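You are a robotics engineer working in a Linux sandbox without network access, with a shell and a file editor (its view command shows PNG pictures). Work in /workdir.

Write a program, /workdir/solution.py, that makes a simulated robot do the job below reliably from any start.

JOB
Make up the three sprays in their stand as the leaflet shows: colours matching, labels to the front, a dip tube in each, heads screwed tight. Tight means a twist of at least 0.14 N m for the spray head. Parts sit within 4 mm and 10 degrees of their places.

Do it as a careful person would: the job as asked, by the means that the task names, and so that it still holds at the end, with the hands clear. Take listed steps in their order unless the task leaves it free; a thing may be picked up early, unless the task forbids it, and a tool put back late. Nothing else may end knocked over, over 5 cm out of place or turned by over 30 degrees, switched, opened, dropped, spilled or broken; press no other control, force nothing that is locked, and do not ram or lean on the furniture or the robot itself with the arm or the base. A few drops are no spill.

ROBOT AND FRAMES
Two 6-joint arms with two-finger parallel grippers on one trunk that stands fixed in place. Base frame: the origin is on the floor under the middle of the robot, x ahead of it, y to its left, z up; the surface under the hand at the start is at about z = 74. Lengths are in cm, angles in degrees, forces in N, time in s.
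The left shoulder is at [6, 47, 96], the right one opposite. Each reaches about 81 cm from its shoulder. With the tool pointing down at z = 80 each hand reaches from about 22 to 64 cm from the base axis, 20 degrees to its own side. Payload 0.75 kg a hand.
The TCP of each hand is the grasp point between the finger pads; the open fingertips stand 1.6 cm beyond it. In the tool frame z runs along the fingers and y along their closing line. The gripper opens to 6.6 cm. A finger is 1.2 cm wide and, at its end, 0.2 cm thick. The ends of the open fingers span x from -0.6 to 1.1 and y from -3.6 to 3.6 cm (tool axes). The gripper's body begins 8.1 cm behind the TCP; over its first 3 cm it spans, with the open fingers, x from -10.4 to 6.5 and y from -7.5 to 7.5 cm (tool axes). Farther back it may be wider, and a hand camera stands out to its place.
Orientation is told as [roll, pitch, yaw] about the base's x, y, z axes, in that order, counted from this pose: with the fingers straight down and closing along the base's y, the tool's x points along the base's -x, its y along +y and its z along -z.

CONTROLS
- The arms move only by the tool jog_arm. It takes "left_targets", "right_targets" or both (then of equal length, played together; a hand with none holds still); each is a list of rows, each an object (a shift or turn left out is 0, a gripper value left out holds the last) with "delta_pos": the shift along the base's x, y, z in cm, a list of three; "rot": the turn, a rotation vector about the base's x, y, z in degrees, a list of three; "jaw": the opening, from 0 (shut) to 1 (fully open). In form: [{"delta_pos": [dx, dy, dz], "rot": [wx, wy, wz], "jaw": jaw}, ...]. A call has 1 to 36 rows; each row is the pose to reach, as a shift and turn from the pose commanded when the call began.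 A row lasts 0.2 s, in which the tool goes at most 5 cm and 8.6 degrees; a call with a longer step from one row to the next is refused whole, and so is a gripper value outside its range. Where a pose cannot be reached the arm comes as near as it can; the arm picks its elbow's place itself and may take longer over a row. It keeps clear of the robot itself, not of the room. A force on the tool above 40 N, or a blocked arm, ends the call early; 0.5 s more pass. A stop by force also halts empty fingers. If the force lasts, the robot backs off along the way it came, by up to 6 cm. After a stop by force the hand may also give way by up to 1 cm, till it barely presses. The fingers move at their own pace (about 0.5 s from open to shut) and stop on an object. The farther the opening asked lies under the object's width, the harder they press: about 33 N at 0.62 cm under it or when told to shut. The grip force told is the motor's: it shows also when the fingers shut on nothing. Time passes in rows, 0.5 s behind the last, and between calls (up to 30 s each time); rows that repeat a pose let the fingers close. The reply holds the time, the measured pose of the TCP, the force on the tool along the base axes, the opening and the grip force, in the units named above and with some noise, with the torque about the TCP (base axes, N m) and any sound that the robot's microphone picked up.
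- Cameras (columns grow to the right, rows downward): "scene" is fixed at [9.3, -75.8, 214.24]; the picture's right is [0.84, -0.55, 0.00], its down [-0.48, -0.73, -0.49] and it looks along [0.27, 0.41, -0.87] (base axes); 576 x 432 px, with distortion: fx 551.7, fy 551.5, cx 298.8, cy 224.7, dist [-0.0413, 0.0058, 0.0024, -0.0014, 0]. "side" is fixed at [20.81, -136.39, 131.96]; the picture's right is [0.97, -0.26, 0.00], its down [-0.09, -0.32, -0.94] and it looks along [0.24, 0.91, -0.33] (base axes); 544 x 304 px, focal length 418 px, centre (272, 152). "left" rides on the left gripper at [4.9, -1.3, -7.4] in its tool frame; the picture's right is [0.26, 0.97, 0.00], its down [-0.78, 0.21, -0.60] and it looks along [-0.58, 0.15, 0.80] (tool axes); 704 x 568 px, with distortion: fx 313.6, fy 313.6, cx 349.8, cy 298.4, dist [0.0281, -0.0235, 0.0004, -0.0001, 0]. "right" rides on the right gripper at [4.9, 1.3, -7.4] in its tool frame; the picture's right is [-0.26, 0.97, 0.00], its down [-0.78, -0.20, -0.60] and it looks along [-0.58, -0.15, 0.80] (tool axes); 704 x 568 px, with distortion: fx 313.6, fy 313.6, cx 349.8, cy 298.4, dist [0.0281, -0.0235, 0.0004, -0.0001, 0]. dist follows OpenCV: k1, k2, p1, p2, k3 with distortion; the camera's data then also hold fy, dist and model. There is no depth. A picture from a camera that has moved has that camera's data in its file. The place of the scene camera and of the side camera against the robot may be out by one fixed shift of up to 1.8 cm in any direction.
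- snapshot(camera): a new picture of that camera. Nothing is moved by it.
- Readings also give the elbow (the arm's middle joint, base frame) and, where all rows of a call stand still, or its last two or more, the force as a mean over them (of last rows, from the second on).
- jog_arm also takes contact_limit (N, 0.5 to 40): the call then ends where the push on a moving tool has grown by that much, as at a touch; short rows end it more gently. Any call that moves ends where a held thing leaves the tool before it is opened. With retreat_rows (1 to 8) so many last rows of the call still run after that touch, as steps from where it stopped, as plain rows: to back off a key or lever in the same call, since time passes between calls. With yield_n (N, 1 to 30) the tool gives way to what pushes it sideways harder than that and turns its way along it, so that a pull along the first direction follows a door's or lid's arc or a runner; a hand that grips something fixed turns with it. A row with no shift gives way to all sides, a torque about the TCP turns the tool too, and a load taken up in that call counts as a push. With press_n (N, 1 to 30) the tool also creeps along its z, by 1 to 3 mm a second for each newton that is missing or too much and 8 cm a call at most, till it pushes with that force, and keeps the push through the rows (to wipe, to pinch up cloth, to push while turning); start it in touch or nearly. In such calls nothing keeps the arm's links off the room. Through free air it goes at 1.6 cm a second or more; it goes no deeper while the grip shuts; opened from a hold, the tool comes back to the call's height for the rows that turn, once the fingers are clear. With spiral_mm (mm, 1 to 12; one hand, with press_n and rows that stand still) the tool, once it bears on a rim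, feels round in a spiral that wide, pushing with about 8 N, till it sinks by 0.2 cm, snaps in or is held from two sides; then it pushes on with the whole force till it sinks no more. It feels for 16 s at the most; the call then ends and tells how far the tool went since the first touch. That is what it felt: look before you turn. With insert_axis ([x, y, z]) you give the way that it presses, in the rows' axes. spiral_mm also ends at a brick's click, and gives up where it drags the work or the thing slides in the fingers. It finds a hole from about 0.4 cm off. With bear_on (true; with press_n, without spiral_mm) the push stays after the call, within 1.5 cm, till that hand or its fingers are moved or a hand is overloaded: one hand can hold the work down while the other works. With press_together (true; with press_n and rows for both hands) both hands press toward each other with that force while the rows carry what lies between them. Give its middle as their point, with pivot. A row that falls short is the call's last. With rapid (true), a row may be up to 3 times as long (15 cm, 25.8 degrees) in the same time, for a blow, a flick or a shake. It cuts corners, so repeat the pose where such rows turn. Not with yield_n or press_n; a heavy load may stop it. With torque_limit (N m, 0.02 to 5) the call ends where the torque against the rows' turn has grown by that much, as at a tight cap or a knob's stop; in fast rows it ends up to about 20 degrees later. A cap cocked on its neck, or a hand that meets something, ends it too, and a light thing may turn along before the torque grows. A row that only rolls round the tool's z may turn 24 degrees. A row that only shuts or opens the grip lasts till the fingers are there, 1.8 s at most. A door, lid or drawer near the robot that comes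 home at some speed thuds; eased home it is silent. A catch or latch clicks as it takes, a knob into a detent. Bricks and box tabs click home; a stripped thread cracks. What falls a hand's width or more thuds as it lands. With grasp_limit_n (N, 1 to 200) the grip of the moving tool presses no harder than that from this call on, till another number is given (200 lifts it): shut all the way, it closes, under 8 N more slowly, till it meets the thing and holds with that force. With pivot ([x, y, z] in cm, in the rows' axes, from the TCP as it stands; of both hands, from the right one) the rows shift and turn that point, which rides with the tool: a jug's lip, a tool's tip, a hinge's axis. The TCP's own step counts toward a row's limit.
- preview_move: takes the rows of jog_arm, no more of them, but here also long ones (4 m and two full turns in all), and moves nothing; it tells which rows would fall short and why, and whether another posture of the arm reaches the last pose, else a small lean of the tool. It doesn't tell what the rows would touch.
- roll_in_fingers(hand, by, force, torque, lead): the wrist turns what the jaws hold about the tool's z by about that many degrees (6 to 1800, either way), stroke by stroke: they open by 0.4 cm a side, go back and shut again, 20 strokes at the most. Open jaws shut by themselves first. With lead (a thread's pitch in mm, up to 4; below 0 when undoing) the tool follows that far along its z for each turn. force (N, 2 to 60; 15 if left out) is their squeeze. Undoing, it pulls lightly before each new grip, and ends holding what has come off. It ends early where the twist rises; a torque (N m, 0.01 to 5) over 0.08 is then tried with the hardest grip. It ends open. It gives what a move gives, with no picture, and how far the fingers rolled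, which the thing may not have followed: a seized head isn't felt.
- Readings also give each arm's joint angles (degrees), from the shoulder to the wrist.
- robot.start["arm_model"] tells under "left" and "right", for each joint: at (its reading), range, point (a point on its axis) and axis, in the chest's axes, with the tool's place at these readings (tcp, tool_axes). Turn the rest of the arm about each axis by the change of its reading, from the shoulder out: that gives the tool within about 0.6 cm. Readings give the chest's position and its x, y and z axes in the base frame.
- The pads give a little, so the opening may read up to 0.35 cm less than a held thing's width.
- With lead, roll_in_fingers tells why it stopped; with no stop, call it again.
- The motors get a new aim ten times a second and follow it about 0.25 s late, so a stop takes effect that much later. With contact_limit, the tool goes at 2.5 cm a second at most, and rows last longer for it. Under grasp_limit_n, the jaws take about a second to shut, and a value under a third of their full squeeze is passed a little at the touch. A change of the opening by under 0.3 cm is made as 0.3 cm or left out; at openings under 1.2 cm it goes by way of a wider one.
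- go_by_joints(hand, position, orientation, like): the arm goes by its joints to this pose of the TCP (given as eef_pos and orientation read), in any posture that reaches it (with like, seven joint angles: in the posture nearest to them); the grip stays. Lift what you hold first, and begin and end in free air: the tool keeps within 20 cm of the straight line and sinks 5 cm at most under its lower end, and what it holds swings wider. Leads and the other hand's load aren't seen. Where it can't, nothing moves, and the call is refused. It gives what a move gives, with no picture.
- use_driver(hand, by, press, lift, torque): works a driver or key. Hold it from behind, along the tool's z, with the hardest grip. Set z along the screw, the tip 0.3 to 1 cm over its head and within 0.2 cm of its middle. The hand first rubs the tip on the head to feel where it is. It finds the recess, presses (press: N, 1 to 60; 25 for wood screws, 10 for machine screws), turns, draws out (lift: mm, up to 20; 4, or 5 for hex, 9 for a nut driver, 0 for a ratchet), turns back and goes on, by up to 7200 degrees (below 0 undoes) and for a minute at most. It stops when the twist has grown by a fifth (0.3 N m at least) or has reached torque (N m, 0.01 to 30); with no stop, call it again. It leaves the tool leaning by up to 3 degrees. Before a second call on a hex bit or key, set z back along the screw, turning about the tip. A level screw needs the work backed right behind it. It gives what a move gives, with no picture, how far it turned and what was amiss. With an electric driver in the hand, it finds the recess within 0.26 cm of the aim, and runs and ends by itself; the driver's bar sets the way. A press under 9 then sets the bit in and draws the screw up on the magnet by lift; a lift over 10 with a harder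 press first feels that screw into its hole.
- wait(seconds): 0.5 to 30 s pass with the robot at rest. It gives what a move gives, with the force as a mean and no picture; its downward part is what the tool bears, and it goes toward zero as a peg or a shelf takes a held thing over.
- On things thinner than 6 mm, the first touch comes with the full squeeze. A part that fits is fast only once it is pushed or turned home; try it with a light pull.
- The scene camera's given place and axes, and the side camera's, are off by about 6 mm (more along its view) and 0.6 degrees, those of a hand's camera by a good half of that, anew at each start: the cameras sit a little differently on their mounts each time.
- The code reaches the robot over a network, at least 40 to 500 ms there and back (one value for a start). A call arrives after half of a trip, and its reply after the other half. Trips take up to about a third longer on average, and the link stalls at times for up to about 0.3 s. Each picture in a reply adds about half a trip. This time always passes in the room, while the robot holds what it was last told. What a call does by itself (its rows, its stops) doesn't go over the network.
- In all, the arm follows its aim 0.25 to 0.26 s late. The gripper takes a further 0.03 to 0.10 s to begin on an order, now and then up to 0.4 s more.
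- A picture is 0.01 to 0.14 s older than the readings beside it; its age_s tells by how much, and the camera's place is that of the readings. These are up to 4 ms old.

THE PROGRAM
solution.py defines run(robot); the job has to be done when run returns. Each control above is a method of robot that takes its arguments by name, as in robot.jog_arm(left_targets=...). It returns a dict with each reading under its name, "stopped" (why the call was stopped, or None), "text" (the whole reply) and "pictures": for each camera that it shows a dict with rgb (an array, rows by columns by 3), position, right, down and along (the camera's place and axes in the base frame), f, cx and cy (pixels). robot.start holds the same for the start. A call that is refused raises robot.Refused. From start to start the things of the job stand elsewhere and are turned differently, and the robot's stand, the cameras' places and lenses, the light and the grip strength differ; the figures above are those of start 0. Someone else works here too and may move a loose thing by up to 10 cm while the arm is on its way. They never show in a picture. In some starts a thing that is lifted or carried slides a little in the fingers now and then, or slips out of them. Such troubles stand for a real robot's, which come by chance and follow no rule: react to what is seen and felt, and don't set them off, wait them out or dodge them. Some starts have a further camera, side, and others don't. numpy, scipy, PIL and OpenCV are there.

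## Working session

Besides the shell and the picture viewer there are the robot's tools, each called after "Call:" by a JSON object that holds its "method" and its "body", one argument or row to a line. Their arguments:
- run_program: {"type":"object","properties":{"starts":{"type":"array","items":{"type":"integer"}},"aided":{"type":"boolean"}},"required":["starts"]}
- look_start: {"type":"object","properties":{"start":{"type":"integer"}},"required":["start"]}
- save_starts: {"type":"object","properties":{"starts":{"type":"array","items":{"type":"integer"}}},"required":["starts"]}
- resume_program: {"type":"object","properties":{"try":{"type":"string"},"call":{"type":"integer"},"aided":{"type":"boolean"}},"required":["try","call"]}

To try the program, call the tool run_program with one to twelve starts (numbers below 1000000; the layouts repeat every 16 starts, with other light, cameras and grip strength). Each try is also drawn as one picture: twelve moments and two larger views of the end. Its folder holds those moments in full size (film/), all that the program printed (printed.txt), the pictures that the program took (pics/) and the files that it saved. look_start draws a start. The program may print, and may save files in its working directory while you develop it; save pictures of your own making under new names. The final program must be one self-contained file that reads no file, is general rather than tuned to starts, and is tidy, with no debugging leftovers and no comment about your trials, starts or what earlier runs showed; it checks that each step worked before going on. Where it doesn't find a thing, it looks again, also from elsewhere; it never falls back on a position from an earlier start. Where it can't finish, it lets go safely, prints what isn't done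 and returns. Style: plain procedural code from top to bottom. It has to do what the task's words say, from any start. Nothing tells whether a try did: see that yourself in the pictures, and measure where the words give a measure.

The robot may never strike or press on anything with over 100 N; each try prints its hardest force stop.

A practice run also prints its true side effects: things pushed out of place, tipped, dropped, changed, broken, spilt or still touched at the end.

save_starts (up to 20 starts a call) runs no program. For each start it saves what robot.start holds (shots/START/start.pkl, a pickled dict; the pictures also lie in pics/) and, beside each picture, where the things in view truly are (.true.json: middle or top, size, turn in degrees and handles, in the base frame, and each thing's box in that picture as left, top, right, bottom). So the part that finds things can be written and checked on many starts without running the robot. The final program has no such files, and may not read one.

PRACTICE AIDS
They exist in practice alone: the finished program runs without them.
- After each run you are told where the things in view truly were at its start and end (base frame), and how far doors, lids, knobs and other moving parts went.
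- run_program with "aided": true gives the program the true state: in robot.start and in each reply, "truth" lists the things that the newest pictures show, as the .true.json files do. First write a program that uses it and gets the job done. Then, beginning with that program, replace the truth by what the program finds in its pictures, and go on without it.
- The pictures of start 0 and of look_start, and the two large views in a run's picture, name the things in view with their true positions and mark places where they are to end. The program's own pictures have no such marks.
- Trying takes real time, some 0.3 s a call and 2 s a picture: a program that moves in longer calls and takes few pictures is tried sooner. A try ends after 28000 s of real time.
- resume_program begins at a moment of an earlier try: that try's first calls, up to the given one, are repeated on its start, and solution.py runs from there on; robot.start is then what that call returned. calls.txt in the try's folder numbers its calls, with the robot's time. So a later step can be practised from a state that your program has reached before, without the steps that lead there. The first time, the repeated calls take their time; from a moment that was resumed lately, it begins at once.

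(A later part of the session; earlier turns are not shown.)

```bash
cd /workdir && cat src/p7_handle.py
```

```text
# ---------------------------------------------------------------- picking and placing

TILTS = np.array([0, 8, -8, 15, -15, 22, -22, 30, -30, 45, -45, 60, -60, 75, -75, 90, -90, 105, -105])
BEARINGS = np.arange(0, 360, 15)
SIDES = turn(2, BEARINGS)
APPROACH = shift(z=-4.0)
LAST_RESORT = 40.0
# The holds on things: the height on the thing, how far beyond the TCP that lies, the thing's width there, the opening
# to come with, how near the hand has to get, the squeeze, and from which sides and at which tilts the hand may come.
ALONG, ACROSS = BEARINGS[:, None] % 180 == 0, BEARINGS[:, None] % 180 == 90
HOLDS = {"stand": dict(height=3.1, depth=0.6, width=4.9, gap=OPEN, near=0.28, force=200, fits=ALONG & (abs(TILTS) <= 45)),
         "bottle": dict(height=13.25, depth=0.7, width=2.58, gap=OPEN, near=0.28, force=25, fits=abs(TILTS) <= 90),
         "body": dict(height=6.3, depth=0.3, width=5.7, gap=OPEN, near=0.2, force=15, fits=ACROSS & (abs(TILTS) >= 75)),
         "tube": dict(height=13.92 + abs(TILTS) / 400, depth=1.25, width=1.18, gap=OPEN, near=0.18, force=18, fits=abs(TILTS) <= 60),
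         "head": dict(height=5.0, depth=0.6, width=2.3, gap=OPEN, near=0.28, force=200, fits=ALONG),
         "collar": dict(height=1.3, depth=0.7, width=3.44, gap=4.9, near=0.2, force=25, fits=ACROSS & (abs(TILTS) >= 60))}
# How high a thing has to rise to come clear of its seat, and of where it stands at first.
SEAT_DEPTH = {"bottle": POCKET_TOP - POCKET_FLOOR, "tube": TUBE_FLANGE, "head": BOTTLE_HEIGHT + 0.2 - HEAD_LOOSE}
FIRST_RISE = {"bottle": 4.5, "tube": 7.0, "head": 4.5}


def is_lying(name):
    return lean(world(name)[:3, 2]) > 45


def hold_on(name):
    """The hold that a thing is in, or else the one that suits it; a head that lies on its side is taken by its collar."""
    node = nodes[name]
    if node["parent"] in HANDS:
        return node["hold"]
    return "collar" if node["kind"] == "head" and is_lying(name) else node["kind"]


def grips(hold):
    """The tool poses of a hold in the thing's axes, by side and tilt; tilted above 0, the camera is on top."""
    tilted = turn(1, TILTS)
    tilted[:, 2, 3] = HOLDS[hold]["height"]
    return SIDES[:, None] @ tilted @ DOWN @ shift(0 if hold == "head" else -0.25, 0, -HOLDS[hold]["depth"])


def rise(name, parent):
    kind = nodes[name]["kind"]
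    return SEAT_DEPTH[kind] + 1.6 if parent else FIRST_RISE[kind]


def effort(hand, tools, lift, ignore):
    """What it costs to reach each tool pose, to draw back from it and to lift from it; inf where that can't be done."""
    postures = posture(hand, np.array([tools, tools @ APPROACH, shift(z=lift) @ tools]))
    spare = leeway(postures).min(0)
    costs = np.where(spare > 1, 3 * ramp(spare, 14, 0) ** 2, np.inf)
    good = np.isfinite(costs)
    if good.any():
        free = clearance(hand, postures[:2, good].reshape(-1, 6), hand_balls(OPEN), ignore, alone=True).reshape(2, -1).min(0)
        costs[good] += np.where(free > -0.8, 3 * ramp(free, 1.5, -0.2) ** 2 + (free < -0.2) * LAST_RESORT * (1 - free), np.inf)
    return costs


def nearest_grip(name):
    """The side and the tilt of the grip that a held thing is in."""
    likenesses = np.trace((nodes[name]["pose"] @ grips(nodes[name]["hold"]))[..., :3, :3], axis1=-2, axis2=-1)
    return np.unravel_index(likenesses.argmax(), likenesses.shape)


def grip_costs(name, hold, parent, pose):
    """The cost of each grip of a hold, by hand, side and tilt, on a thing at a pose in a parent."""
    tools, ignore = world(parent) @ pose @ grips(hold), family(name) + lineage(parent)[:1]
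    if nodes[name]["parent"] in HANDS:
        tools = tools @ inv(nodes[name]["pose"] @ grips(hold)[nearest_grip(name)])
    return np.array([effort(hand, tools, rise(name, parent), ignore) for hand in HANDS]) + (TILTS / 30) ** 2


def draw_back(hand):
    """Draw an open hand back along its fingers; it leans toward its shoulder where the arm is too short for that."""
    away, tip = turn(2, heading(world(hand)[:3, 3] - SHOULDER[hand])), shift(*world(hand)[:3, 3])
    poses = tip @ away @ turn(1, np.array([0, -4, -8, -12, 4, 8])) @ inv(tip @ away) @ world(hand) @ APPROACH
    if slide(hand, poses[np.minimum(leeway(posture(hand, poses)), 0).argmax()]):
        raise Trouble("the %s hand met something" % hand)


def is_holding(hand, name):
    return -0.55 < finger_gap(hand) - HOLDS[nodes[name]["hold"]]["width"] < 0.45


def aim(hand, target, within, names, cameras):
    """Look and move until the tool is at target(), which the pictures keep correcting. The named things have to be in them."""
    for _ in range(4):
        if held(hand):
            add_doubt(held(hand), (0.3, 0.3, 0.3, 0.04, 0.04, 0.04))
        fits = [look(camera) for camera in cameras]
        for name in names:
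            if not any(seen(fit, name) for fit in fits):
                raise Trouble("the %s is not where it was" % name)
        if is_at(hand, target(), within):
            break
        settle(hand, target(), within * 0.7)
    return fits


def grasp(hand, name, hold, grip):
    """Close the fingers on a thing. They close over a tube's brittle flange before they come down to it."""
    nodes[name]["hold"] = hold
    width, gap, near, force = (HOLDS[hold][key] for key in ("width", "gap", "near", "force"))
    ready = shift(z=0.4 if hold == "tube" else 0) @ grip
    park(OTHER[hand])
    travel(hand, world(name) @ grip @ APPROACH, gap)
    if not nodes[name]["parent"] and not in_socket(name):
        loosen(name, 0.5, 0.1)
    for second_try in (False, True):
        aim(hand, lambda: world(name) @ grip @ APPROACH, np.clip((gap - width) / 4, near, 0.7), [name], [hand])
        settle(hand, world(name) @ ready, 0.7 * near)
        if second_try or not missed(aim(hand, lambda: world(name) @ ready, near, [], [hand])[0], name) or name == "stand":
            break
        draw_back(hand)
    if hold == "tube":
        set_fingers(hand, width + 0.42, force)
        slide(hand, world(name) @ grip, touch=True)
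    set_fingers(hand, 0, force)
    if not is_holding(hand, name):
        note("gap", finger_gap(hand), difference(world(name) @ grip, world(hand)))
        raise Trouble("the fingers did not close on the " + name)


def pick(hand, name, hold, grip):
    grasp(hand, name, hold, grip)
    lift = rise(name, nodes[name]["parent"])
    reparent(name, hand)
    nodes[name].update(turned=0.0, way=1, tight=False)
    loosen(name, 1.5, 0.15)
    if slide(hand, shift(z=lift) @ world(hand), 1.5) or not is_holding(hand, name):
        raise Trouble("the %s did not come up with the hand" % name)
    look(hand)


def release(hand, name, parent):
    relax(hand)
    set_fingers(hand, HOLDS[hold_on(name)]["gap"])
    reparent(name, parent)
    add_doubt(name, (1, 1, 2, 0.15, 0.15, 0.15))
    draw_back(hand)


def misplacement(name, parent, pose):
    return difference(world(parent) @ pose, world(name))


def lower(hand, name, parent, pose):
    """Bring a held thing over its place, aim by both hands' cameras and set it down there, still holding it."""
    kind, depth = nodes[name]["kind"], SEAT_DEPTH[nodes[name]["kind"]] if parent else 0
    near, slopes = (0.25, (20, 32, 45)) if kind == "tube" else (0.16, (10, 20, 30))

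    def over(height):
        tool = shift(z=height) @ world(parent) @ pose @ inv(nodes[name]["pose"])
        return shift(z=max(TABLE - apply(tool, (0, 0, FINGERTIP))[2], 0)) @ tool

    def height_left():
        return (world(hand) - over(0))[2, 3]

    def sinks_to(height):
        return height < 0 or not slide(hand, over(height), 1, touch=True) and height_left() < height + 0.7

    def is_in_line():
        loosen(name, 1, 0.15)
        fits = [look(camera) for camera in cameras]
        in_sight = any(seen(fit, name) for fit in fits) or not missed(fits[-1], name)
        note("lowered", name, misplacement(name, parent, pose), in_sight)
        return not parent or in_sight and norm(misplacement(name, parent, pose)[3:5]) < 1.1

    park(OTHER[hand])
    travel(hand, over(depth + 1.6))
    first_sight = look(hand)
    if parent and missed(first_sight, "stand") and not seen(first_sight, parent):
        raise Trouble("the stand is not where it was")
    for attempt in range(3):
        # The tip of a tube is seen best by the hand that holds it, unless the hand is tilted far.
        cameras, mouth = [hand], apply(world(parent) @ pose, (0, 0, depth + 2))
        if (kind != "tube" or attempt or not -22 <= TILTS[nearest_grip(name)[1]] <= 15) \
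                and go_and_see([OTHER[hand]], mouth, BEARINGS, slopes, family(name) + family(parent or name), world(hand)[:3, 1]):
            cameras.insert(0, OTHER[hand])
        loosen(name, 4, 0.25)
        aim(hand, lambda: over(depth + 1.6), 0.5, [name] + lineage(parent)[:1], cameras)
        if parent:
            settle(hand, over(depth + 0.6), 0.7 * near)
            aim(hand, lambda: over(depth + 0.6), near, [], cameras)
        if sinks_to(depth - 1.3) and (kind != "tube" or sinks_to(depth - 4) and is_in_line()) and sinks_to(0.3):
            slide(hand, over(-0.7 if kind == "bottle" else -0.3), 1, touch=True)
            if is_in_line() and height_left() < (0.45 if parent else 0.7) and is_holding(hand, name):
                return
        note("RETRY", name, height_left(), finger_gap(hand))
        if not is_holding(hand, name):
            raise Trouble("the %s slipped from the fingers" % name)
        slide(hand, shift(z=depth + 1.6 - height_left()) @ world(hand), 1.5)
        state["setbacks"] += 1
    raise Trouble("the %s did not go into its seat" % name)


def place(hand, name, parent, pose):
    lower(hand, name, parent, pose)
    if nodes[name]["kind"] == "head" and parent and lean(-world(hand)[:3, 2]) < 4:
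        return twist(hand, name)
    release(hand, name, parent)
    unsettle(name, shift(*middle(name)), (2, 2, 0, 0.3, 0.3, 0.3))
    doubt = np.array([(0.5, 0.5, 30), (0.2, 0.2, 0.05) if parent else (5, 5, 0.05)])
    constrain(name, parent, pose, (doubt @ abs(pose[:3, :3])).ravel())
    fits = look(hand)
    note("placed", name, misplacement(name, parent, pose))
    if missed(fits, name):
        raise Trouble("the %s did not stay in its place" % name)


def has_room(name, points, margin):
    """For each set of points, whether they are over the bare table and away from all other things."""
    return (state["free"][cells_at(points)].min(-1) > margin - 2) & (room(points, 0, family(name) + [TABLE]) > margin)


def free_spots(name):
    """Places where a thing can stand on the table with room round it, as parent and pose."""
    spots = box(range(24, 56, 4), range(-46, 44, 4), [TABLE])
    return [(None, shift(*spot)) for spot in spots[has_room(name, spots[:, None] + box([0], [0], (2, 7, 12)), 6.5)]]


def first_costs(name, hold):
    """The cost of each grip of a hold on a thing where it is now; of a held thing, only the grip that it is in."""
    node = nodes[name]
    if node["parent"] not in HANDS:
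        costs = grip_costs(name, hold, node["parent"], node["pose"]) + np.where(HOLDS[hold]["fits"], 0, np.inf)
        return costs + variety(costs.shape)
    costs = np.full((2, len(SIDES), len(TILTS)), np.inf)
    costs[HANDS.index(node["parent"])][nearest_grip(name)] = 0 if hold == node["hold"] else np.inf
    return costs


def last_costs(name, hold, parent, pose):
    """The cost of each grip for setting a thing into its seat, where the hand's camera should see past it."""
    blind = np.interp(TILTS, (-45, -30, -22, -15, 8, 15, 22, 30), (9, 3, 0, 0, 0, 0.7, 9, 9) if hold == "tube" else (4, 4, 4, 0, 0, 0, 0, 4))
    return grip_costs(name, hold, parent, pose) + (TILTS / 20) ** 2 + blind + (hold == "head") * 3 * (TILTS != 0)


def by_turn(first, second):
    """The sums of grip costs at two places, for each turn by SIDES that the thing is given at the second."""
    return np.array([first + np.roll(second, -k, 1) for k in range(len(SIDES))])


def best_leg(name, hold, options, keep_off=()):
    """The cheapest of options (costs by turn, parent, pose) as a leg: cost, hand, hold, grip, parent and pose."""
    costs, parent, pose = min(options, key=lambda option: option[0].min(), default=(np.full((1, 1, 1, 1), np.inf), None, EYE))
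    turned, hand, side, tilt = np.unravel_index(costs.argmin(), costs.shape)
    legs = [(costs.min(), HANDS[hand], hold, grips(hold)[side, tilt], parent, pose @ SIDES[turned])]
    if nodes[name]["kind"] == "bottle" and abs(world(name)[2, 1]) > 0.8:
        legs.append(plan_lay(name, keep_off))
    return min(legs, key=lambda leg: leg[0])


def plan_lay(name, keep_off):
    """The best leg that takes a lying bottle by its body and lays it where its neck is easier to grip."""
    first = first_costs(name, "body")
    hand, side, tilt = np.unravel_index(first.argmin(), first.shape)
    places, grip = box(range(30, 56, 4), range(-40, 41, 4), range(0, 360, 30)), grips("body")[side, tilt]
    poses = turn(2, places[:, 2]) @ shift(z=TABLE + 1.89) @ turn(0, 90 * np.sign(world(name)[2, 1])) @ shift(z=-7)
    poses[:, :2, 3] += places[:, :2]
    spines = poses[:, None, :3, 3] + poses[:, None, :3, 2] * np.linspace(0, 15, 6)[:, None]
    poses = poses[has_room(name, spines, 5.5) & (abs(flat(spines)[..., None] - keep_off) > 5).all((1, 2))]
    necks = poses[:, None] @ grips("bottle")[ACROSS & np.isin(TILTS, (45, 60))]
    onward = np.min([effort(other, necks, FIRST_RISE["bottle"], [name]) for other in HANDS], (0, 2), initial=np.inf)
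    costs = effort(HANDS[hand], poses @ grip, 4, [name]) + onward + abs(flat(poses[:, :3, 3] - world(name)[:3, 3])) / 15
    if not len(costs):
        return np.inf, HANDS[hand], "body", grip, None, EYE
    return first.min() + costs.min() + 10, HANDS[hand], "body", grip, None, poses[costs.argmin()]


def plan_carry(name, parent, pose):
    """The best next leg of a thing's way to its seat: straight there, or to a stop where it can be gripped anew."""
    hold = "bottle" if nodes[name]["kind"] == "bottle" else hold_on(name)
    first, last = first_costs(name, hold), last_costs(name, hold, parent, pose)
    options = [(by_turn(first, last)[:None if hold == "tube" else 1], parent, pose)]
    if options[0][0].min() > 7 and np.isfinite(first.min()):
        last = last.min(1, keepdims=True) if hold == "tube" else last + np.where(HOLDS[hold]["fits"], 0, np.inf)
        stops = [seat for seat in seats(name) if seat[0] != parent] if hold == "tube" else free_spots(name)
        for stop, at_stop in [(parent, pose)] if hold == "collar" else stops:
            spot, between = (world(stop) @ at_stop)[:3, 3], (last_costs if stop else grip_costs)(name, hold, stop, at_stop)
            onward = np.minimum(by_turn(last, between).min((1, 2, 3)), 7 if is_lying(name) else np.inf)
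            way = abs(flat(spot - world(name)[:3, 3])) + abs(flat(spot - (world(parent) @ pose)[:3, 3]))
            options.append((by_turn(first, between) + onward[:, None, None, None] + 4 + way / 30, stop, at_stop))
    return best_leg(name, hold, options)


def plan_aside(name, keep_off):
    """The best leg that puts a thing on the table, well away from some places."""
    hold = "bottle" if nodes[name]["kind"] == "bottle" else hold_on(name)
    first, options = first_costs(name, hold), []
    for _, spot in free_spots(name) if np.isfinite(first.min()) else []:
        apart, way = abs(keep_off - flat(spot[:3, 3])).min(), abs(flat(spot[:3, 3] - middle(name)))
        if apart > 6:
            options.append((by_turn(first, grip_costs(name, hold, None, spot)) + 3 * ramp(apart, 10, 6) + way / 15 + 4, None, spot))
    return best_leg(name, hold, options, keep_off)


def carry(name, leg):
    cost, hand, hold, grip, parent, pose = leg
    note("carry", name, hand, hold, "to", parent, pose[:2, 3], "cost %.1f tilt %.0f" % (cost, lean(-grip[:3, 2]) * np.sign(grip[2, 0] + 1e-9)))
    if not np.isfinite(cost):
        raise Trouble("no hand can bring the %s to its place" % name)
    if held(hand) != name:
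        pick(hand, name, hold, grip)
    place(hand, name, parent, pose)


# ---------------------------------------------------------------- screwing

LAST_TURN = 45.0
# A head ends turned on its bottle as it began, and screwing takes the bottle round by its play in the pocket.
HEAD_START = shift(z=HEAD_LOOSE) @ turn(2, 4)


def wrist_room(hand, postures, way=1):
    """How far the wrist can still turn the way that screws a head down, or with way -1 the other way."""
    return JOINT_HIGH[5] - 8 - way * postures[5] * MIRROR[hand][5]


def stroke(hand, name, angle, pace, torque):
    """Turn a held head clockwise about its own axis, pressing lightly. Returns whether it resists with that torque."""
    axis, before = shift(*world(name)[:3, 3]), wrist_room(hand, joints(hand))
    poses = [shift(z=-0.3 - part * (HEAD_LOOSE - HEAD_TIGHT) / THREAD) @ axis @ turn(2, -part) @ inv(axis) @ world(hand)
             for part in np.linspace(0, angle, 2 + int(abs(angle) / 10))]
    # The first row sets the axis about which the torque is watched.
    stop = follow(hand, np.array(poses), pace, first_rows=[{"rot": [0, 0, -math.copysign(1, angle)]}], torque_limit=torque) or ""
    nodes[name]["turned"] += before - wrist_room(hand, joints(hand))
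    note("stroke", name, "%.0f" % nodes[name]["turned"], "z %.2f" % world(name)[2, 3], state["reading"][hand + "_wrist_torque"][2], stop[:60])
    return "torque" in stop or "blocked" in stop or state["reading"][hand + "_wrist_torque"][2] > torque


def screw_strokes(hand, name):
    """Turn a held head as far as the wrist goes, and slowly over the last of its thread. Returns whether it resists."""
    node, spare = nodes[name], wrist_room(hand, joints(hand))
    if node["way"] < 0:
        stroke(hand, name, -min(wrist_room(hand, joints(hand), -1), node["turned"] + LAST_TURN), 2.0, 1.5)
        return False
    left = THREAD - node["turned"]
    if left > LAST_TURN + 5 and stroke(hand, name, max(min(spare, left - LAST_TURN), 1), 2.0, 0.3):
        return True
    return spare > left + 35 and stroke(hand, name, min(wrist_room(hand, joints(hand)), 2 * LAST_TURN), 0.3, 0.3)


def head_error(name):
    """By how many degrees a head on its bottle is turned from its place."""
    return abs(heading((inv(world("stand")) @ world(name))[:3, 0]))


def twist(hand, name):
    """Screw a held head on, let go of it and see how far it has got. One that jams or ends askew is undone, once."""
    node, bottle = nodes[name], nodes[name]["colour"] + " bottle"
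    before = node["turned"]
    try:
        park(OTHER[hand])
        resists = screw_strokes(hand, name)
    finally:
        release(hand, name, bottle)
    # The wrist runs ahead of a head that resists.
    yaw, height = heading(node["pose"][:3, 0]) + 6 * resists, np.interp(node["turned"], (0, THREAD), (HEAD_LOOSE, HEAD_TIGHT))
    reset_node(name, bottle, shift(z=height) @ turn(2, yaw), (1, 1, 12 if resists else 4, 0.08, 0.08, 0.25))
    add_doubt(bottle, (0.3, 0.3, 3, 0.05, 0.05, 0.01))
    loosen("stand", 0.3, 0.08)
    askew = resists and seen(look(hand), name) and head_error(name) > 9
    node["tight"] = resists and (node["turned"] > THREAD - LAST_TURN or node["pose"][2, 3] < HEAD_TIGHT + 0.1)
    jammed = resists and not node["tight"] and node["turned"] - before < 30 or node["turned"] > 2 * THREAD
    if resists: note("placed", name, misplacement(name, "stand", seats(bottle)[0][1] @ shift(z=HEAD_TIGHT)), node["tight"], askew, jammed)
    if (node["tight"] and askew or jammed) and not node["undone"]:
        node.update(way=-1, undone=True, tight=False, turned=min(node["turned"], THREAD + 20))
    elif jammed:
        raise Trouble("the %s does not screw down" % name)
    if node["way"] < 0 and node["turned"] < 10 - LAST_TURN:
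        node.update(way=1, turned=0.0)


def tighten(name):
    """Take a new hold on a head, from above and with the wrist turned far back, and turn it on."""
    options = [(wrist_room(hand, posture(hand, world(name) @ grip), nodes[name]["way"]) - 200 * (abs(flat(world(hand)[:3, 3] - middle(name))) > 10), hand, grip)
               for hand in HANDS for grip in grips("head")[ALONG & (TILTS == 0)] if leeway(posture(hand, world(name) @ grip @ APPROACH)) > 0]
    if not options:
        raise Trouble("no hand reaches the %s from above" % name)
    _, hand, grip = max(options, key=lambda option: option[0])
    grasp(hand, name, "head", grip)
    reparent(name, hand)
    twist(hand, name)
```

```bash
cd /workdir && cat src/p8_job.py dev/aid.py
```

```text
# ---------------------------------------------------------------- drawing the stand closer
# The heads are screwed on from straight above by the right hand, and the tubes come from the left one,
# so every pocket has to be within the right hand's reach and one of them within the left hand's too.

# Places on the table are complex numbers here: the stand is its middle and the direction from blue to pink.

POCKETS = np.array([-PITCH, 0, PITCH])
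FOOTPRINT = np.r_[np.linspace(-15.8, 15.8, 10) - 4j, np.linspace(-15.8, 15.8, 10) + 4j, -15.8, 15.8]
WAYS = np.exp(1j * np.radians(np.arange(0, 360, 15)))
LENGTHS = np.arange(0, 25, 2.0)


def stand_place():
    return flat(world("stand")[:3, 3]), flat(world("stand")[:3, 0])


def stand_poses(middles, alongs):
    poses = turn(2, np.angle(alongs, deg=True))
    poses[..., :3, 3] = np.stack([middles.real, middles.imag, np.full(middles.shape, TABLE)], -1)
    return poses


def overreach(middles, alongs):
    """By how much a stand lies beyond easy reach."""
    left, right = (abs(np.multiply.outer(POCKETS, alongs) + middles - flat(SHOULDER[hand])) for hand in HANDS)
    return np.max([right.max(0) - 53.5, 28 - right.min(0), left.min(0) - 56], 0).clip(0)


def pulls(middles, alongs, free):
    """Where stands go when pulled by a pocket, by stand, pocket, way and length, and whether they stay on the bare table.

    Pulled at an end, a stand trails behind the hand like a cart; pulled in the middle, it keeps its direction."""
    pockets = POCKETS[:, None, None]
    along, trail = alongs[:, None, None] + 0 * pockets[..., 0] * WAYS, []
    for _ in LENGTHS:
        trail.append(along)
        for _ in range(2):
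            along = along + np.sign(pockets[..., 0]) * WAYS / 21
            along = along / abs(along)
    trail = np.stack(trail, -1)
    hitches = middles[:, None, None, None] + pockets * trail[..., :1] + WAYS[:, None] * LENGTHS
    points = (hitches - pockets * trail)[..., None] + trail[..., None] * FOOTPRINT - flat(CELLS[0])
    spare = ndimage.map_coordinates(free, [points.real, points.imag], order=1)
    good = (spare >= np.minimum(spare[..., :1, :] - 0.4 + 0.1 * LENGTHS[:, None], 1.5)).all(-1)
    good &= (np.sign(pockets) * WAYS[:, None] / trail).real > -0.3
    return hitches - pockets * trail, trail, hitches, np.logical_and.accumulate(good, -1)


def pull_grips(pocket):
    return shift(POCKETS[pocket]) @ grips("stand")[HOLDS["stand"]["fits"]]


def pull_efforts(poses, good):
    """The cost of the pulls of one stand, by pocket, way, length, hand and grip."""
    costs = np.full((*good.shape, 2, 22), np.inf)
    for pocket, side in itertools.product(range(3), range(2)):
        options, hand = pull_grips(pocket), HANDS[side]
        fit_to_begin = np.isfinite(effort(hand, poses[pocket, 0, 0] @ options, 0, ["stand"]))
        chosen = good[pocket, :, :, None] & fit_to_begin
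        tools = (poses[pocket, :, :, None] @ options)[chosen]
        costs[pocket, :, :, side][chosen] = effort(hand, tools, 0, ["stand"]) + 3 * ramp(np.nan_to_num(posture(hand, tools)[:, 2]), 70, 30)
    return np.maximum.accumulate(costs, 2) + np.tile(TILTS[:11] / 30, 2) ** 2


def plan_pull():
    """The first of up to three pulls that bring the stand within reach, and the overreach that is left after all."""
    balls = np.vstack([apply(world(name), nodes[name]["balls"][:, :3]) for name in things() if "stand" not in lineage(name)] + [[0, 0, 99]])
    from_things = cdist(CELLS[:, :2], balls[::3, :2]).min(1).reshape(CHART_SIZE)
    free = np.minimum(state["free"], from_things - 1)
    middles, alongs = (np.array([number]) for number in stand_place())
    spent, firsts, best = np.zeros(1), None, (4 * overreach(middles, alongs)[0], None, middles[0], alongs[0])
    for _ in range(3):
        middles, alongs, hitches, good = pulls(middles, alongs, free)
        if firsts is None:
            poses = stand_poses(middles[0], alongs[0])
            efforts = pull_efforts(poses, good[0])
            costs, firsts = efforts.min((-1, -2))[None], np.arange(good.size)
        else:
            far = np.min([np.maximum.accumulate(abs(hitches - flat(SHOULDER[hand])), -1) for hand in HANDS], 0)
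            near = np.minimum.accumulate(from_things[cells_at(np.stack([hitches.real, hitches.imag], -1))], -1)
            costs = np.where(good & (far < 64), 1 + 5 * ramp(far, 52, 64) + 4 * ramp(near, 12, 5), np.inf)
            firsts = np.repeat(firsts, good[0].size)
        costs = costs + spent[:, None, None, None] + 3 + LENGTHS * np.array([0.12, 0.25, 0.12])[:, None, None]
        kept = (np.isfinite(costs) & (LENGTHS > 2)).ravel()
        if not kept.any():
            break
        middles, alongs, spent, firsts = (values.ravel()[kept] for values in (middles, alongs, costs, firsts))
        beyond = overreach(middles, alongs)
        k = (spent + 4 * beyond).argmin()
        if spent[k] + 4 * beyond[k] < best[0]:
            best = spent[k] + 4 * beyond[k], firsts[k], middles[k], alongs[k]
        order = np.argsort(spent + 0.5 * beyond)
        rounded = np.rint([middles.real / 2.5, middles.imag / 2.5, np.angle(alongs, deg=True) / 10])[:, order]
        order = order[np.sort(np.unique(rounded, axis=1, return_index=True)[1])[:200]]
        middles, alongs, spent, firsts = middles[order], alongs[order], spent[order], firsts[order]
    plan = {"cost": best[0], "left": overreach(*best[2:]), "end": best[2:], "path": None}
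    if best[1] is not None:
        pocket, way, length = np.unravel_index(best[1], poses.shape[:3])
        side, grip = divmod(efforts[pocket, way, length].argmin(), 22)
        plan.update(hand=HANDS[side], grip=pull_grips(pocket)[grip], pocket=pocket, path=poses[pocket, way, :length + 1])
    return plan


def pull(hand, grip, pocket, path):
    """Draw the stand along a path by one of its pockets; the soft arm trails, so it aims ahead by what it falls short."""
    grasp(hand, "stand", "stand", grip)
    hitch, in_hand = np.array([POCKETS[pocket], 0, 0, 1]), inv(world(hand)) @ world("stand")
    tools, lead = path @ inv(path[0]) @ world(hand), np.zeros(3)
    for poses in [tools[1:]] + [tools[-1:]] * 3:
        stop = follow(hand, shift(*lead) @ poses, 0.7, touch=True)
        short = (tools[-1] - world(hand))[:3, 3] * (1, 1, 0)
        note("pulled", short, state["reading"][hand + "_ft_force"], finger_gap(hand), stop)
        lead += short
        if stop or norm(short) < 0.8 or norm(lead) > 6 or not is_holding(hand, "stand"):
            break
    reached = world(hand) @ in_hand @ hitch
    pose = path[norm(path @ hitch - reached, axis=1).argmin()]
    relax(hand)
    set_fingers(hand, OPEN)
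    reset_node("stand", None, shift(*(reached - pose @ hitch)[:2]) @ pose, np.zeros(6))
    unsettle("stand", world("stand") @ shift(POCKETS[pocket]), (0.1, 0.1, 4, 1.2, 0.4, 0.03))
    draw_back(hand)
    go_and_see([hand], apply(world("stand"), (0, 0, 2)), range(0, 360, 30), (50, 65), ["stand"])
    if not seen(look(hand), "stand"):
        raise Trouble("the stand is not where it was pulled to")


def draw_stand_closer():
    """Make one pull, or clear a bottle out of the stand's way. Returns whether anything could be done."""
    plan = plan_pull()
    if in_hand():
        return plan["path"] is not None and set_aside(in_hand()[0])
    loose = [name for name in things("bottle") if not nodes[name]["parent"]]
    loose.sort(key=lambda name: abs(flat(middle(name)) - stand_place()[0]))
    for names in [[name] for name in loose] + [loose] if plan["left"] > 1 else []:
        memory = remember()
        for name in names:
            nodes[name]["found"] = False
        without = plan_pull()
        recall(memory)
        if without["cost"] < plan["cost"] - 5 and without["path"] is not None:
            poses = np.array([*without["path"], stand_poses(*without["end"])])
            swept = flat(poses[:, None, :3, 3]) + flat(poses[:, None, :3, 0]) * FOOTPRINT
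            leg = plan_aside(names[0], swept.ravel())
            if leg[0] < LAST_RESORT:
                carry(names[0], leg)
                return True
    if plan["path"] is not None:
        note("pull", plan["hand"], plan["pocket"], len(plan["path"]), plan["path"][0][:2, 3], "to", plan["path"][-1][:2, 3],
             "yaw %.0f cost %.1f left %.1f tilt %.0f" % (heading(plan["path"][-1][:3, 0]), plan["cost"], plan["left"], lean(-plan["grip"][:3, 2])))
        pull(plan["hand"], plan["grip"], plan["pocket"], plan["path"])
    return plan["path"] is not None


# ---------------------------------------------------------------- the job

def read_front(name):
    """Look at a face of a bottle or of the stand until it is clear which one is its front."""
    for _ in range(3):
        if abs(nodes[name]["front"]) < 0.5 and nodes[name]["parent"] not in HANDS:
            pose = world(name)
            upright = lean(pose[:3, 2]) < 45
            bearings = heading(pose[:3, 1]) + np.add.outer((0, 180), (-35, -18, 0, 18, 35)).ravel() + state["chance"].uniform(-8, 8)
            hand = go_and_see(HANDS, apply(pose, (0, 0, 6)), bearings, (25, 35, 45) if upright else (55, 70), family(name))
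            if hand and missed(look(hand), name):
                raise Trouble("the %s is not where it was" % name)
    if nodes[name]["front"] < 0:
        flip(name)


def in_hand():
    return [held(hand) for hand in HANDS if held(hand)]


def set_aside(name):
    """Stand a held thing on the table. Returns whether there was a place for it."""
    leg = plan_aside(name, stand_place()[0] + stand_place()[1] * FOOTPRINT)
    if np.isfinite(leg[0]):
        carry(name, leg)
    return np.isfinite(leg[0])


def bottle_is_set(name):
    return name in things() and nodes[name]["parent"] == "stand" and (nodes[name]["pose"][0, 0] * nodes[name]["front"] >= 0 or has_tube(name))


def has_tube(bottle):
    return any(nodes[name]["parent"] == bottle for name in things("tube"))


def head_is_set(name):
    """Whether a head is on its thread, or sits on its bottle turned as it has to be when the screwing begins."""
    node = nodes[name]
    return node["parent"] == node["colour"] + " bottle" and (node["turned"] != 0 or abs(difference(HEAD_START, node["pose"])[2]) < 5)


def open_moves():
    """The things that may be put into a seat now, with these seats: bottles, then tubes, then heads, from the right."""
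    bottles = sorted(things("bottle"), key=lambda name: -norm(apply(world("stand"), seats(name)[0][1][:3, 3]) - SHOULDER["left"]))
    moves = [(name, *seats(name)[0]) for name in bottles if not bottle_is_set(name)]
    for k, bottle in enumerate(bottles):
        if not moves and not has_tube(bottle):
            moves = [(name, bottle, TUBE_SEAT) for name in things("tube") if nodes[name]["parent"] not in bottles[:k]]
    heads = [(nodes[bottle]["colour"] + " head", bottle, HEAD_START) for bottle in bottles]
    return moves or [move for move in heads if not (head_is_set(move[0]) and nodes[move[0]]["tight"])]


def next_step():
    """Do the next thing that the job needs. Returns False when nothing is left."""
    lost = [name for name in nodes if "kind" in nodes[name] and name not in things()]
    if lost:
        raise Trouble("the %s is not to be seen" % lost[0])
    read_front("stand")
    moves = open_moves()
    if not moves:
        return False
    if overreach(*stand_place()) > 2 and draw_stand_closer():
        return True
    moves = [move for move in moves if move[0] in in_hand() or not in_hand()]
    if not moves:
        return set_aside(in_hand()[0])
    legs = {}
    for name, parent, pose in moves:
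        kind = nodes[name]["kind"]
        if kind == "head" and head_is_set(name):
            tighten(name)
            return True
        if kind == "bottle":
            read_front(name)
        legs[name] = plan_carry(name, parent, pose)
        if kind != "tube" and legs[name][0] < LAST_RESORT:
            break
    carry(*min(legs.items(), key=lambda item: item[1][0]))
    return True


def get_clear():
    """After trouble: keep what is still held, forget what has slipped, and draw the empty hands back."""
    take_reading(state["robot"].wait(seconds=0.5))
    for hand in HANDS:
        if held(hand) and not is_holding(hand, held(hand)):
            nodes[held(hand)].update(found=False, parent=None)
        if not held(hand) and finger_gap(hand) < 6.4:
            set_fingers(hand, OPEN)
        if not held(hand) and world(hand)[2, 3] < 98 and clearance(hand, joints(hand), hand_balls(OPEN), alone=True) < 2.5:
            draw_back(hand)


def put_down(hand):
    """Lower what a hand still holds onto a free part of the table, just as it hangs, and let go."""
    name = held(hand)
    balls = nodes[name]["balls"]
    foot = (*middle(name)[:2], (apply(world(name), balls[:, :3])[:, 2] - balls[:, 3]).min())
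    tools = np.array([spot @ inv(shift(*foot)) @ world(hand) for _, spot in free_spots(name)]).reshape(-1, 4, 4)
    costs = effort(hand, tools, 3, [name]) + norm((tools - world(hand))[:, :3, 3], axis=1) / 10
    if not np.isfinite(costs).any():
        raise Trouble("there is no room to put the %s down" % name)
    travel(hand, shift(z=3) @ tools[costs.argmin()])
    slide(hand, tools[costs.argmin()], 1, touch=True)
    release(hand, name, None)


def not_done():
    faults = []
    for colour in COLOURS:
        bottle, head = colour + " bottle", colour + " head"
        if not bottle_is_set(bottle):
            faults.append("the %s is not in its pocket with its label to the front" % bottle)
        if not has_tube(bottle):
            faults.append("the %s has no dip tube" % bottle)
        if head not in things() or not head_is_set(head) or not nodes[head]["tight"]:
            faults.append("the %s is not screwed tight" % head)
        elif head_error(head) > 10:
            faults.append("the %s is turned from its place" % head)
    return faults


def work(robot):
    add_thing("stand", "stand")
    for k, colour in enumerate(COLOURS):
        add_thing(colour + " bottle", "bottle", colour)
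        add_thing(colour + " head", "head", colour)
        add_thing("dip tube %d" % (k + 1), "tube")
    troubles = (Trouble, robot.Refused, np.linalg.LinAlgError)
    steps = 0
    for _ in range(16):
        try:
            get_clear()
            survey()
            before = steps
            while steps < 80 and next_step():
                steps += 1
                state["setbacks"] /= 2
            if steps == before:
                break
        except troubles as trouble:
            note("TROUBLE", trouble)
            state["setbacks"] += 1
    for hand in HANDS:
        try:
            get_clear()
            if held(hand):
                put_down(hand)
            park(hand)
        except troubles as trouble:
            note("TROUBLE", trouble)
    faults = not_done()
    print("Not done: " + "; ".join(faults) + "." if faults else "The three sprays are made up.")


# ---- development aids
import pickle, time, traceback, zlib
np.set_printoptions(precision=2, suppress=True, linewidth=200)
LOG=[]; NOTES=[]; CALLS=[]
def P(p,o=(0,0,0)): return shift(*p)@turn(2,o[2])@turn(1,o[1])@turn(0,o[0])@DOWN
def save():
    [pickle.dump(LOG[k:k+150],open('log%d.pkl'%(k//150),'wb')) for k in range(0,len(LOG),150)]; pickle.dump(CALLS,open('calls.pkl','wb')); open('notes.txt','w').write('\n'.join(NOTES)+'\n')
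def tpose(t):
    M=shift(t['centre'][0],t['centre'][1],t['foot_top_z'][0])@turn(2,t['yaw'])
    return M@shift(0.83) if t['name']=='spray head' else M
KIND={'spray stand':'stand','refill bottle':'bottle','dip tube':'tube','spray head':'head'}
def note(*a):
    s='c%s t%.0f '%(getattr(state['robot'],'n',0),state['reading']['time_s'])+' '.join(map(str,a)); NOTES.append(s)
    if a[0]=='TROUBLE': print(s[:150]); NOTES.append(traceback.format_exc(limit=-6))
    if a[0] in('lowered','placed') and state.get('truth'): NOTES.append('        '+terr(a[1]))
    if state.get('echo'): print(s)
def snap_model(): return dict(nodes={n:{k:v for k,v in d.items() if k not in('parts','balls','skin')}|({'tints':np.median(d['tints'],0)[None].repeat(300,0)} if 'tints' in d else {}) for n,d in nodes.items()},cov=state['cov'].copy(),slack=dict(state['slack']),more={k:state[k] for k in('heights','free','setbacks') if k in state})
class Spy:
    """logs the pictures with the model as it stood before each"""
    def __init__(s,robot): s.r=robot; s.start=robot.start; s.Refused=robot.Refused; s.n=0
    def __getattr__(s,k):
        def f(**a):
            r=getattr(s.r,k)(**a); s.n+=1
            if r.get('truth') is not None: state['truth']=r['truth']
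            CALLS.append((s.n,k,{q:(v if not q.endswith('targets') else (len(v),v[-1])) for q,v in a.items()},{q:v for q,v in r.items() if q not in('pictures','text','truth')}))
            if 'out of reach' in r['text']: note('REACH',[l[:400] for l in r['text'].split('\n') if 'out of reach' in l])
            if r.get('stopped'): note('STOP',r['stopped'][:150])
            for l in r['text'].split('\n'):
                if any(w in l for w in('thud','crack','click','heard','sound')): note('SOUND',l[:150])
            if k=='snapshot':
                pic=dict(r['pictures'][a['camera']]); pic['jpg']=cv2.imencode('.jpg',pic.pop('rgb')[...,::-1],[cv2.IMWRITE_JPEG_QUALITY,93,cv2.IMWRITE_JPEG_SAMPLING_FACTOR,cv2.IMWRITE_JPEG_SAMPLING_FACTOR_444])[1]
                f=__import__('sys')._getframe(); tag=[]
                while f and f.f_code.co_name!='run': tag.append(f.f_code.co_name); f=f.f_back
                LOG.append(dict(tag='<'.join(t for t in tag if t not in('f','photograph','look','<listcomp>','work','next_step','go','carry')),cam=a['camera'],pic=pic,read={k:v for k,v in state['reading'].items() if k not in('pictures','arm_model')},truth=r.get('truth'),model=snap_model(),call=s.n))
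            return r
        return f
_look=look
def look(h):
    F=_look(h); LOG[-1]['fits']={n:(f['count'],round(float(f['share']),2),round(f['surprise'],1)) for n,f in F.items() if f}
    NOTES.append('   #%d c%d %s %s: '%(len(LOG)-1,LOG[-1]['call'],h[0],LOG[-1]['tag'])+' '.join('%s(%d %.2f %.1f)'%(''.join(w[0] for w in n.split()),*f) for n,f in LOG[-1]['fits'].items()))
    return F
def go(robot): work(robot)
def run(robot):
    begin(Spy(robot)); t0=time.process_time()
    try: go(state['robot'])
    except Exception as e:
        traceback.print_exc(limit=-4); NOTES.append(traceback.format_exc())
    finally: print('end t%.0f cpu%.0f calls%d pics%d'%(state['reading']['time_s'],time.process_time()-t0,state['robot'].n,len(LOG))); LOG.append(dict(tag='end',cam=None,model=snap_model())); save()
def terr(n):
    T=[t for t in state['truth'] if KIND.get(t['name'])==nodes[n]['kind']]
    if not T: return 'no truth'
    mid={'stand':(0,0,2.1),'bottle':(0,0,7.1),'tube':(0,0,7.2),'head':(-.83,0,3.5)}[nodes[n]['kind']]; c=apply(world(n),mid)
    t=min(T,key=lambda t:norm(c-t['centre'])); return 'true %s y%s t%s z%s | est-true %s y%.1f t%.1f'%(t['centre'],t['yaw'],t['tilt'],t['foot_top_z'],c-t['centre'],wrap(heading(world(n)[:3,0])-t['yaw']),lean(world(n)[:3,2]))
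```

```bash
cd /workdir && grep -n -B14 -A16 -m2 "TROUBLE the pink bottle" runs/022_start110/notes.txt | cut -c1-220; cat dev/v.py | head -40
```

```text
108-c304 t416 lowered dip tube 2 [-0.06 -0.44  0.02  0.16  0.14  9.27] True
109-        true [27.6, -6.4, 92.7] y-3.0 t0 z[85.5, 99.9] | est-true [ 0.49  0.11 -0.06] y-20.5 t0.3
110-   #83 c308 l is_in_line<lower<place: s(127 0.91 1.1) bb(70 0.95 0.4) gb(17 0.90 0.1) bh(24 1.00 0.7) gh(32 0.94 0.1) ph(22 0.93 0.2) dt2(36 0.99 0.1)
111-c308 t421 lowered dip tube 2 [-0.37 -0.3  -0.09  0.17 -0.08 -0.01] True
112-        true [27.6, -6.6, 83.3] y-3.0 t0 z[76.1, 90.5] | est-true [0.41 0.15 0.05] y-20.6 t0.4
113-   #84 c313 l place: s(118 0.91 1.1) bb(52 0.89 0.3) gb(17 0.94 0.7) bh(29 0.98 0.4) gh(70 0.96 0.6) ph(40 1.00 0.3) dt2(43 1.00 0.8)
114-c313 t426 placed dip tube 2 [ 0.03 -0.07  0.35  0.01 -0.06  0.  ]
115-        true [27.4, -6.6, 83.4] y-25.0 t0 z[76.2, 90.6] | est-true [ 0.48  0.18 -0.04] y2.1 t0.0
116-c313 t426 carry dip tube 2 right tube to pink bottle [0. 0.] cost 0.3 tilt 8
117-   #85 c317 r aim<grasp<pick: s(131 0.91 0.6) bb(26 0.73 0.9) dt2(48 0.99 1.4)
118-   #86 c322 r aim<grasp<pick: s(121 0.92 0.4) bb(37 0.86 0.5) dt2(58 1.00 0.5)
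119-   #87 c328 r pick: s(117 0.88 0.4) bb(12 0.92 0.1) gh(63 1.00 0.2) dt2(83 0.98 0.7)
120-   #88 c331 r lower<place: s(95 0.92 0.5) bh(60 0.87 1.9) ph(56 0.90 0.3) dt2(81 1.00 0.4)
121-   #89 c333 r aim<lower<place: s(94 0.93 0.3) bh(60 0.87 0.6) ph(57 0.90 0.2) dt2(81 1.00 0.2)
122:c333 t457 TROUBLE the pink bottle is not where it was
123-Traceback (most recent call last):
124-  File "solution.py", line 1883, in work
125-    while steps < 80 and next_step():
126-                         ~~~~~~~~~^^
127-  File "solution.py", line 1825, in next_step
128-    carry(*min(legs.items(), key=lambda item: item[1][0]))
129-    ~~~~~^^^^^^^^^^^^^^^^^^^^^^^^^^^^^^^^^^^^^^^^^^^^^^^^^
130-  File "solution.py", line 1511, in carry
131-    place(hand, name, parent, pose)
132-    ~~~~~^^^^^^^^^^^^^^^^^^^^^^^^^^
133-  File "solution.py", line 1404, in place
134-    lower(hand, name, parent, pose)
135-    ~~~~~^^^^^^^^^^^^^^^^^^^^^^^^^^
136-  File "solution.py", line 1387, in lower
137-    aim(hand, lambda: over(depth + 1.6), 0.5, [name] + lineage(parent)[:1], cameras)
138-    ~~~^^^^^^^^^^^^^^^^^^^^^^^^^^^^^^^^^^^^^^^^^^^^^^^^^^^^^^^^^^^^^^^^^^^^^^^^^^^^^
139-  File "solution.py", line 1299, in aim
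140-    raise Trouble("the %s is not where it was" % name)
141-<run_path>.Trouble: the pink bottle is not where it was
142-
143-c360 t496 carry dip tube 2 right tube to pink bottle [0. 0.] cost 0.2 tilt 8
144-   #98 c363 r lower<place: s(148 0.90 0.6) bb(40 1.00 0.4) gb(27 0.96 0.6) bh(13 0.87 0.4) ph(35 0.93 0.4) dt2(81 1.00 0.5)
145-   #99 c365 r aim<lower<place: s(148 0.90 0.2) bb(40 1.00 0.1) gb(27 0.96 0.3) bh(13 0.87 0.2) ph(35 0.93 0.1) dt2(81 0.99 0.1)
146:c365 t505 TROUBLE the pink bottle is not where it was
147-Traceback (most recent call last):
148-  File "solution.py", line 1883, in work
149-    while steps < 80 and next_step():
150-                         ~~~~~~~~~^^
151-  File "solution.py", line 1825, in next_step
152-    carry(*min(legs.items(), key=lambda item: item[1][0]))
153-    ~~~~~^^^^^^^^^^^^^^^^^^^^^^^^^^^^^^^^^^^^^^^^^^^^^^^^^
154-  File "solution.py", line 1511, in carry
155-    place(hand, name, parent, pose)
156-    ~~~~~^^^^^^^^^^^^^^^^^^^^^^^^^^
157-  File "solution.py", line 1404, in place
158-    lower(hand, name, parent, pose)
159-    ~~~~~^^^^^^^^^^^^^^^^^^^^^^^^^^
160-  File "solution.py", line 1387, in lower
161-    aim(hand, lambda: over(depth + 1.6), 0.5, [name] + lineage(parent)[:1], cameras)
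162-    ~~~^^^^^^^^^^^^^^^^^^^^^^^^^^^^^^^^^^^^^^^^^^^^^^^^^^^^^^^^^^^^^^^^^^^^^^^^^^^^^
"""python3 dev/v.py run idx[:name] ...  -> m.png with fits"""
exec(open('/workdir/dev/off.py').read())
def redo(L,i):
    l=L[i]; restore(l); v=make_view(l['cam'],pic(l)); return v,{n:follow_up(v,n) for k in KINDS for n in things(k)}
if sys.argv[0].endswith('v.py'):
    ims=[]; L=None
    for a in sys.argv[1:]:
        if 'start' in a: L=loadrun(a); continue
        i,*n=a.split(':'); v,F=redo(L,int(i))
        print(i,L[int(i)]['tag'],{k:(f['count'],round(f['share'],2),round(f['surprise'],1)) for k,f in F.items() if f})
        if n:
            n=[k for k in F if ''.join(w[0] for w in k.split())==n[0] or k[-1]==n[0]][0]; ims.append(cropfit(v,F[n],2,640,560,list(F.values())))
        else: ims.append(drawfits(v,F.values())[4:564,32:672][::-1,::-1])
    while len(ims)%2 and len(ims)>1: ims.append(ims[0]*0)
    cv2.imwrite('/workdir/m.png',(np.vstack([np.hstack(ims[k:k+2]) for k in range(0,len(ims),2)]))[...,::-1])
```

```bash
cd /workdir && python3 dev/v.py 022_start110 88 89 98 99; for r in 102 105 100 111 107; do echo == $r; grep -n -A1 -E "STOP|SOUND" runs/022_start$r/notes.txt | cut -c1-220; done
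```

```text
88 lower<place {'stand': (95, np.float64(0.92), 0.5), 'blue head': (60, np.float64(0.87), 1.9), 'pink head': (57, np.float64(0.9), 0.3), 'dip tube 2': (81, np.float64(0.99), 0.4)}
89 aim<lower<place {'stand': (94, np.float64(0.93), 0.3), 'blue head': (60, np.float64(0.87), 0.6), 'pink head': (57, np.float64(0.9), 0.2), 'dip tube 2': (81, np.float64(1.0), 0.2)}
98 lower<place {'stand': (148, np.float64(0.9), 0.6), 'blue bottle': (40, np.float64(1.0), 0.3), 'green bottle': (27, np.float64(0.96), 0.6), 'blue head': (13, np.float64(0.92), 0.4), 'pink head': (35, np.float64(0.93), 0.4), 'dip tube 2': (80, np.float64(1.0), 0.5)}
99 aim<lower<place {'stand': (148, np.float64(0.9), 0.2), 'blue bottle': (40, np.float64(1.0), 0.1), 'green bottle': (27, np.float64(0.96), 0.3), 'blue head': (13, np.float64(0.87), 0.2), 'pink head': (35, np.float64(0.93), 0.2), 'dip tube 2': (81, np.float64(0.99), 0.1)}
== 102
5:c41 t81 STOP stopped in row 1 (right hand): the force on the tool passed its limit at 40 N (the readings are from after the stop); the commanded pose is now the me
6-c41 t82 TROUBLE the right hand met something
--
144:c328 t505 STOP stopped in row 20 (left hand): the held thing left the tool; the commanded pose is now the measured one
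145:c328 t505 SOUND heard: thud
146-c328 t510 TROUBLE the left hand was stopped on its way
--
221:c425 t642 STOP stopped in row 18 (left hand): the held thing left the tool; the commanded pose is now the measured one
222:c425 t642 SOUND heard: thud, thud
223-c425 t647 TROUBLE the left hand was stopped on its way
--
235:c426 t647 SOUND heard: thud, thud
236-c452 t680 TROUBLE the dip tube 1 is not to be seen
--
387:c724 t1089 SOUND heard: thud
388:c725 t1091 SOUND heard: thud
== 105
11:c54 t112 STOP stopped in row 4 (right hand): the held thing left the tool; the commanded pose is now the measured one
12-c54 t114 TROUBLE the blue bottle did not come up with the hand
--
63:c172 t285 STOP stopped in row 7 (right hand): the force on the tool passed its limit at 40 N (the readings are from after the stop); the commanded pose is now the me
64-c172 t287 pulled [-0.36  8.89  0.  ] [7.8, 8.6, 2.6] 5.0 stopped in row 7 (right hand): the force on the tool passed its limit at 40 N (the readings are from after the stop); the commanded pose is now the measured one
--
230:c497 t726 STOP stopped in row 6 (right hand): the held thing left the tool; the commanded pose is now the measured one
231:c497 t726 SOUND heard: thud
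232-c497 t729 TROUBLE the right hand was stopped on its way
== 100
14:c62 t155 STOP stopped in row 4 (right hand): the force on the tool passed its limit at 40 N (the readings are from after the stop); the commanded pose is now the me
15-c62 t158 TROUBLE the right hand met something
--
237:c473 t901 STOP stopped in row 7 (right hand): the held thing left the tool; the commanded pose is now the measured one
238:c473 t901 SOUND heard: thud, thud, thud, thud
239-c473 t905 TROUBLE the right hand was stopped on its way
== 111
216:c414 t595 STOP stopped in row 5 (right hand): the held thing left the tool; the commanded pose is now the measured one
217:c414 t595 SOUND heard: thud
218-c414 t597 TROUBLE the right hand was stopped on its way
== 107
188:c446 t672 STOP stopped in row 12 (right hand): the held thing left the tool; the commanded pose is now the measured one
189:c446 t672 SOUND heard: thud
190-c446 t676 TROUBLE the right hand was stopped on its way
--
205:c447 t676 SOUND heard: thud, thud
206-c473 t714 TROUBLE the dip tube 3 is not to be seen
--
308:c705 t1069 STOP stopped in row 8 (right hand): the held thing left the tool; the commanded pose is now the measured one
309:c705 t1069 SOUND heard: thud, thud
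310-c705 t1072 TROUBLE the right hand was stopped on its way
```

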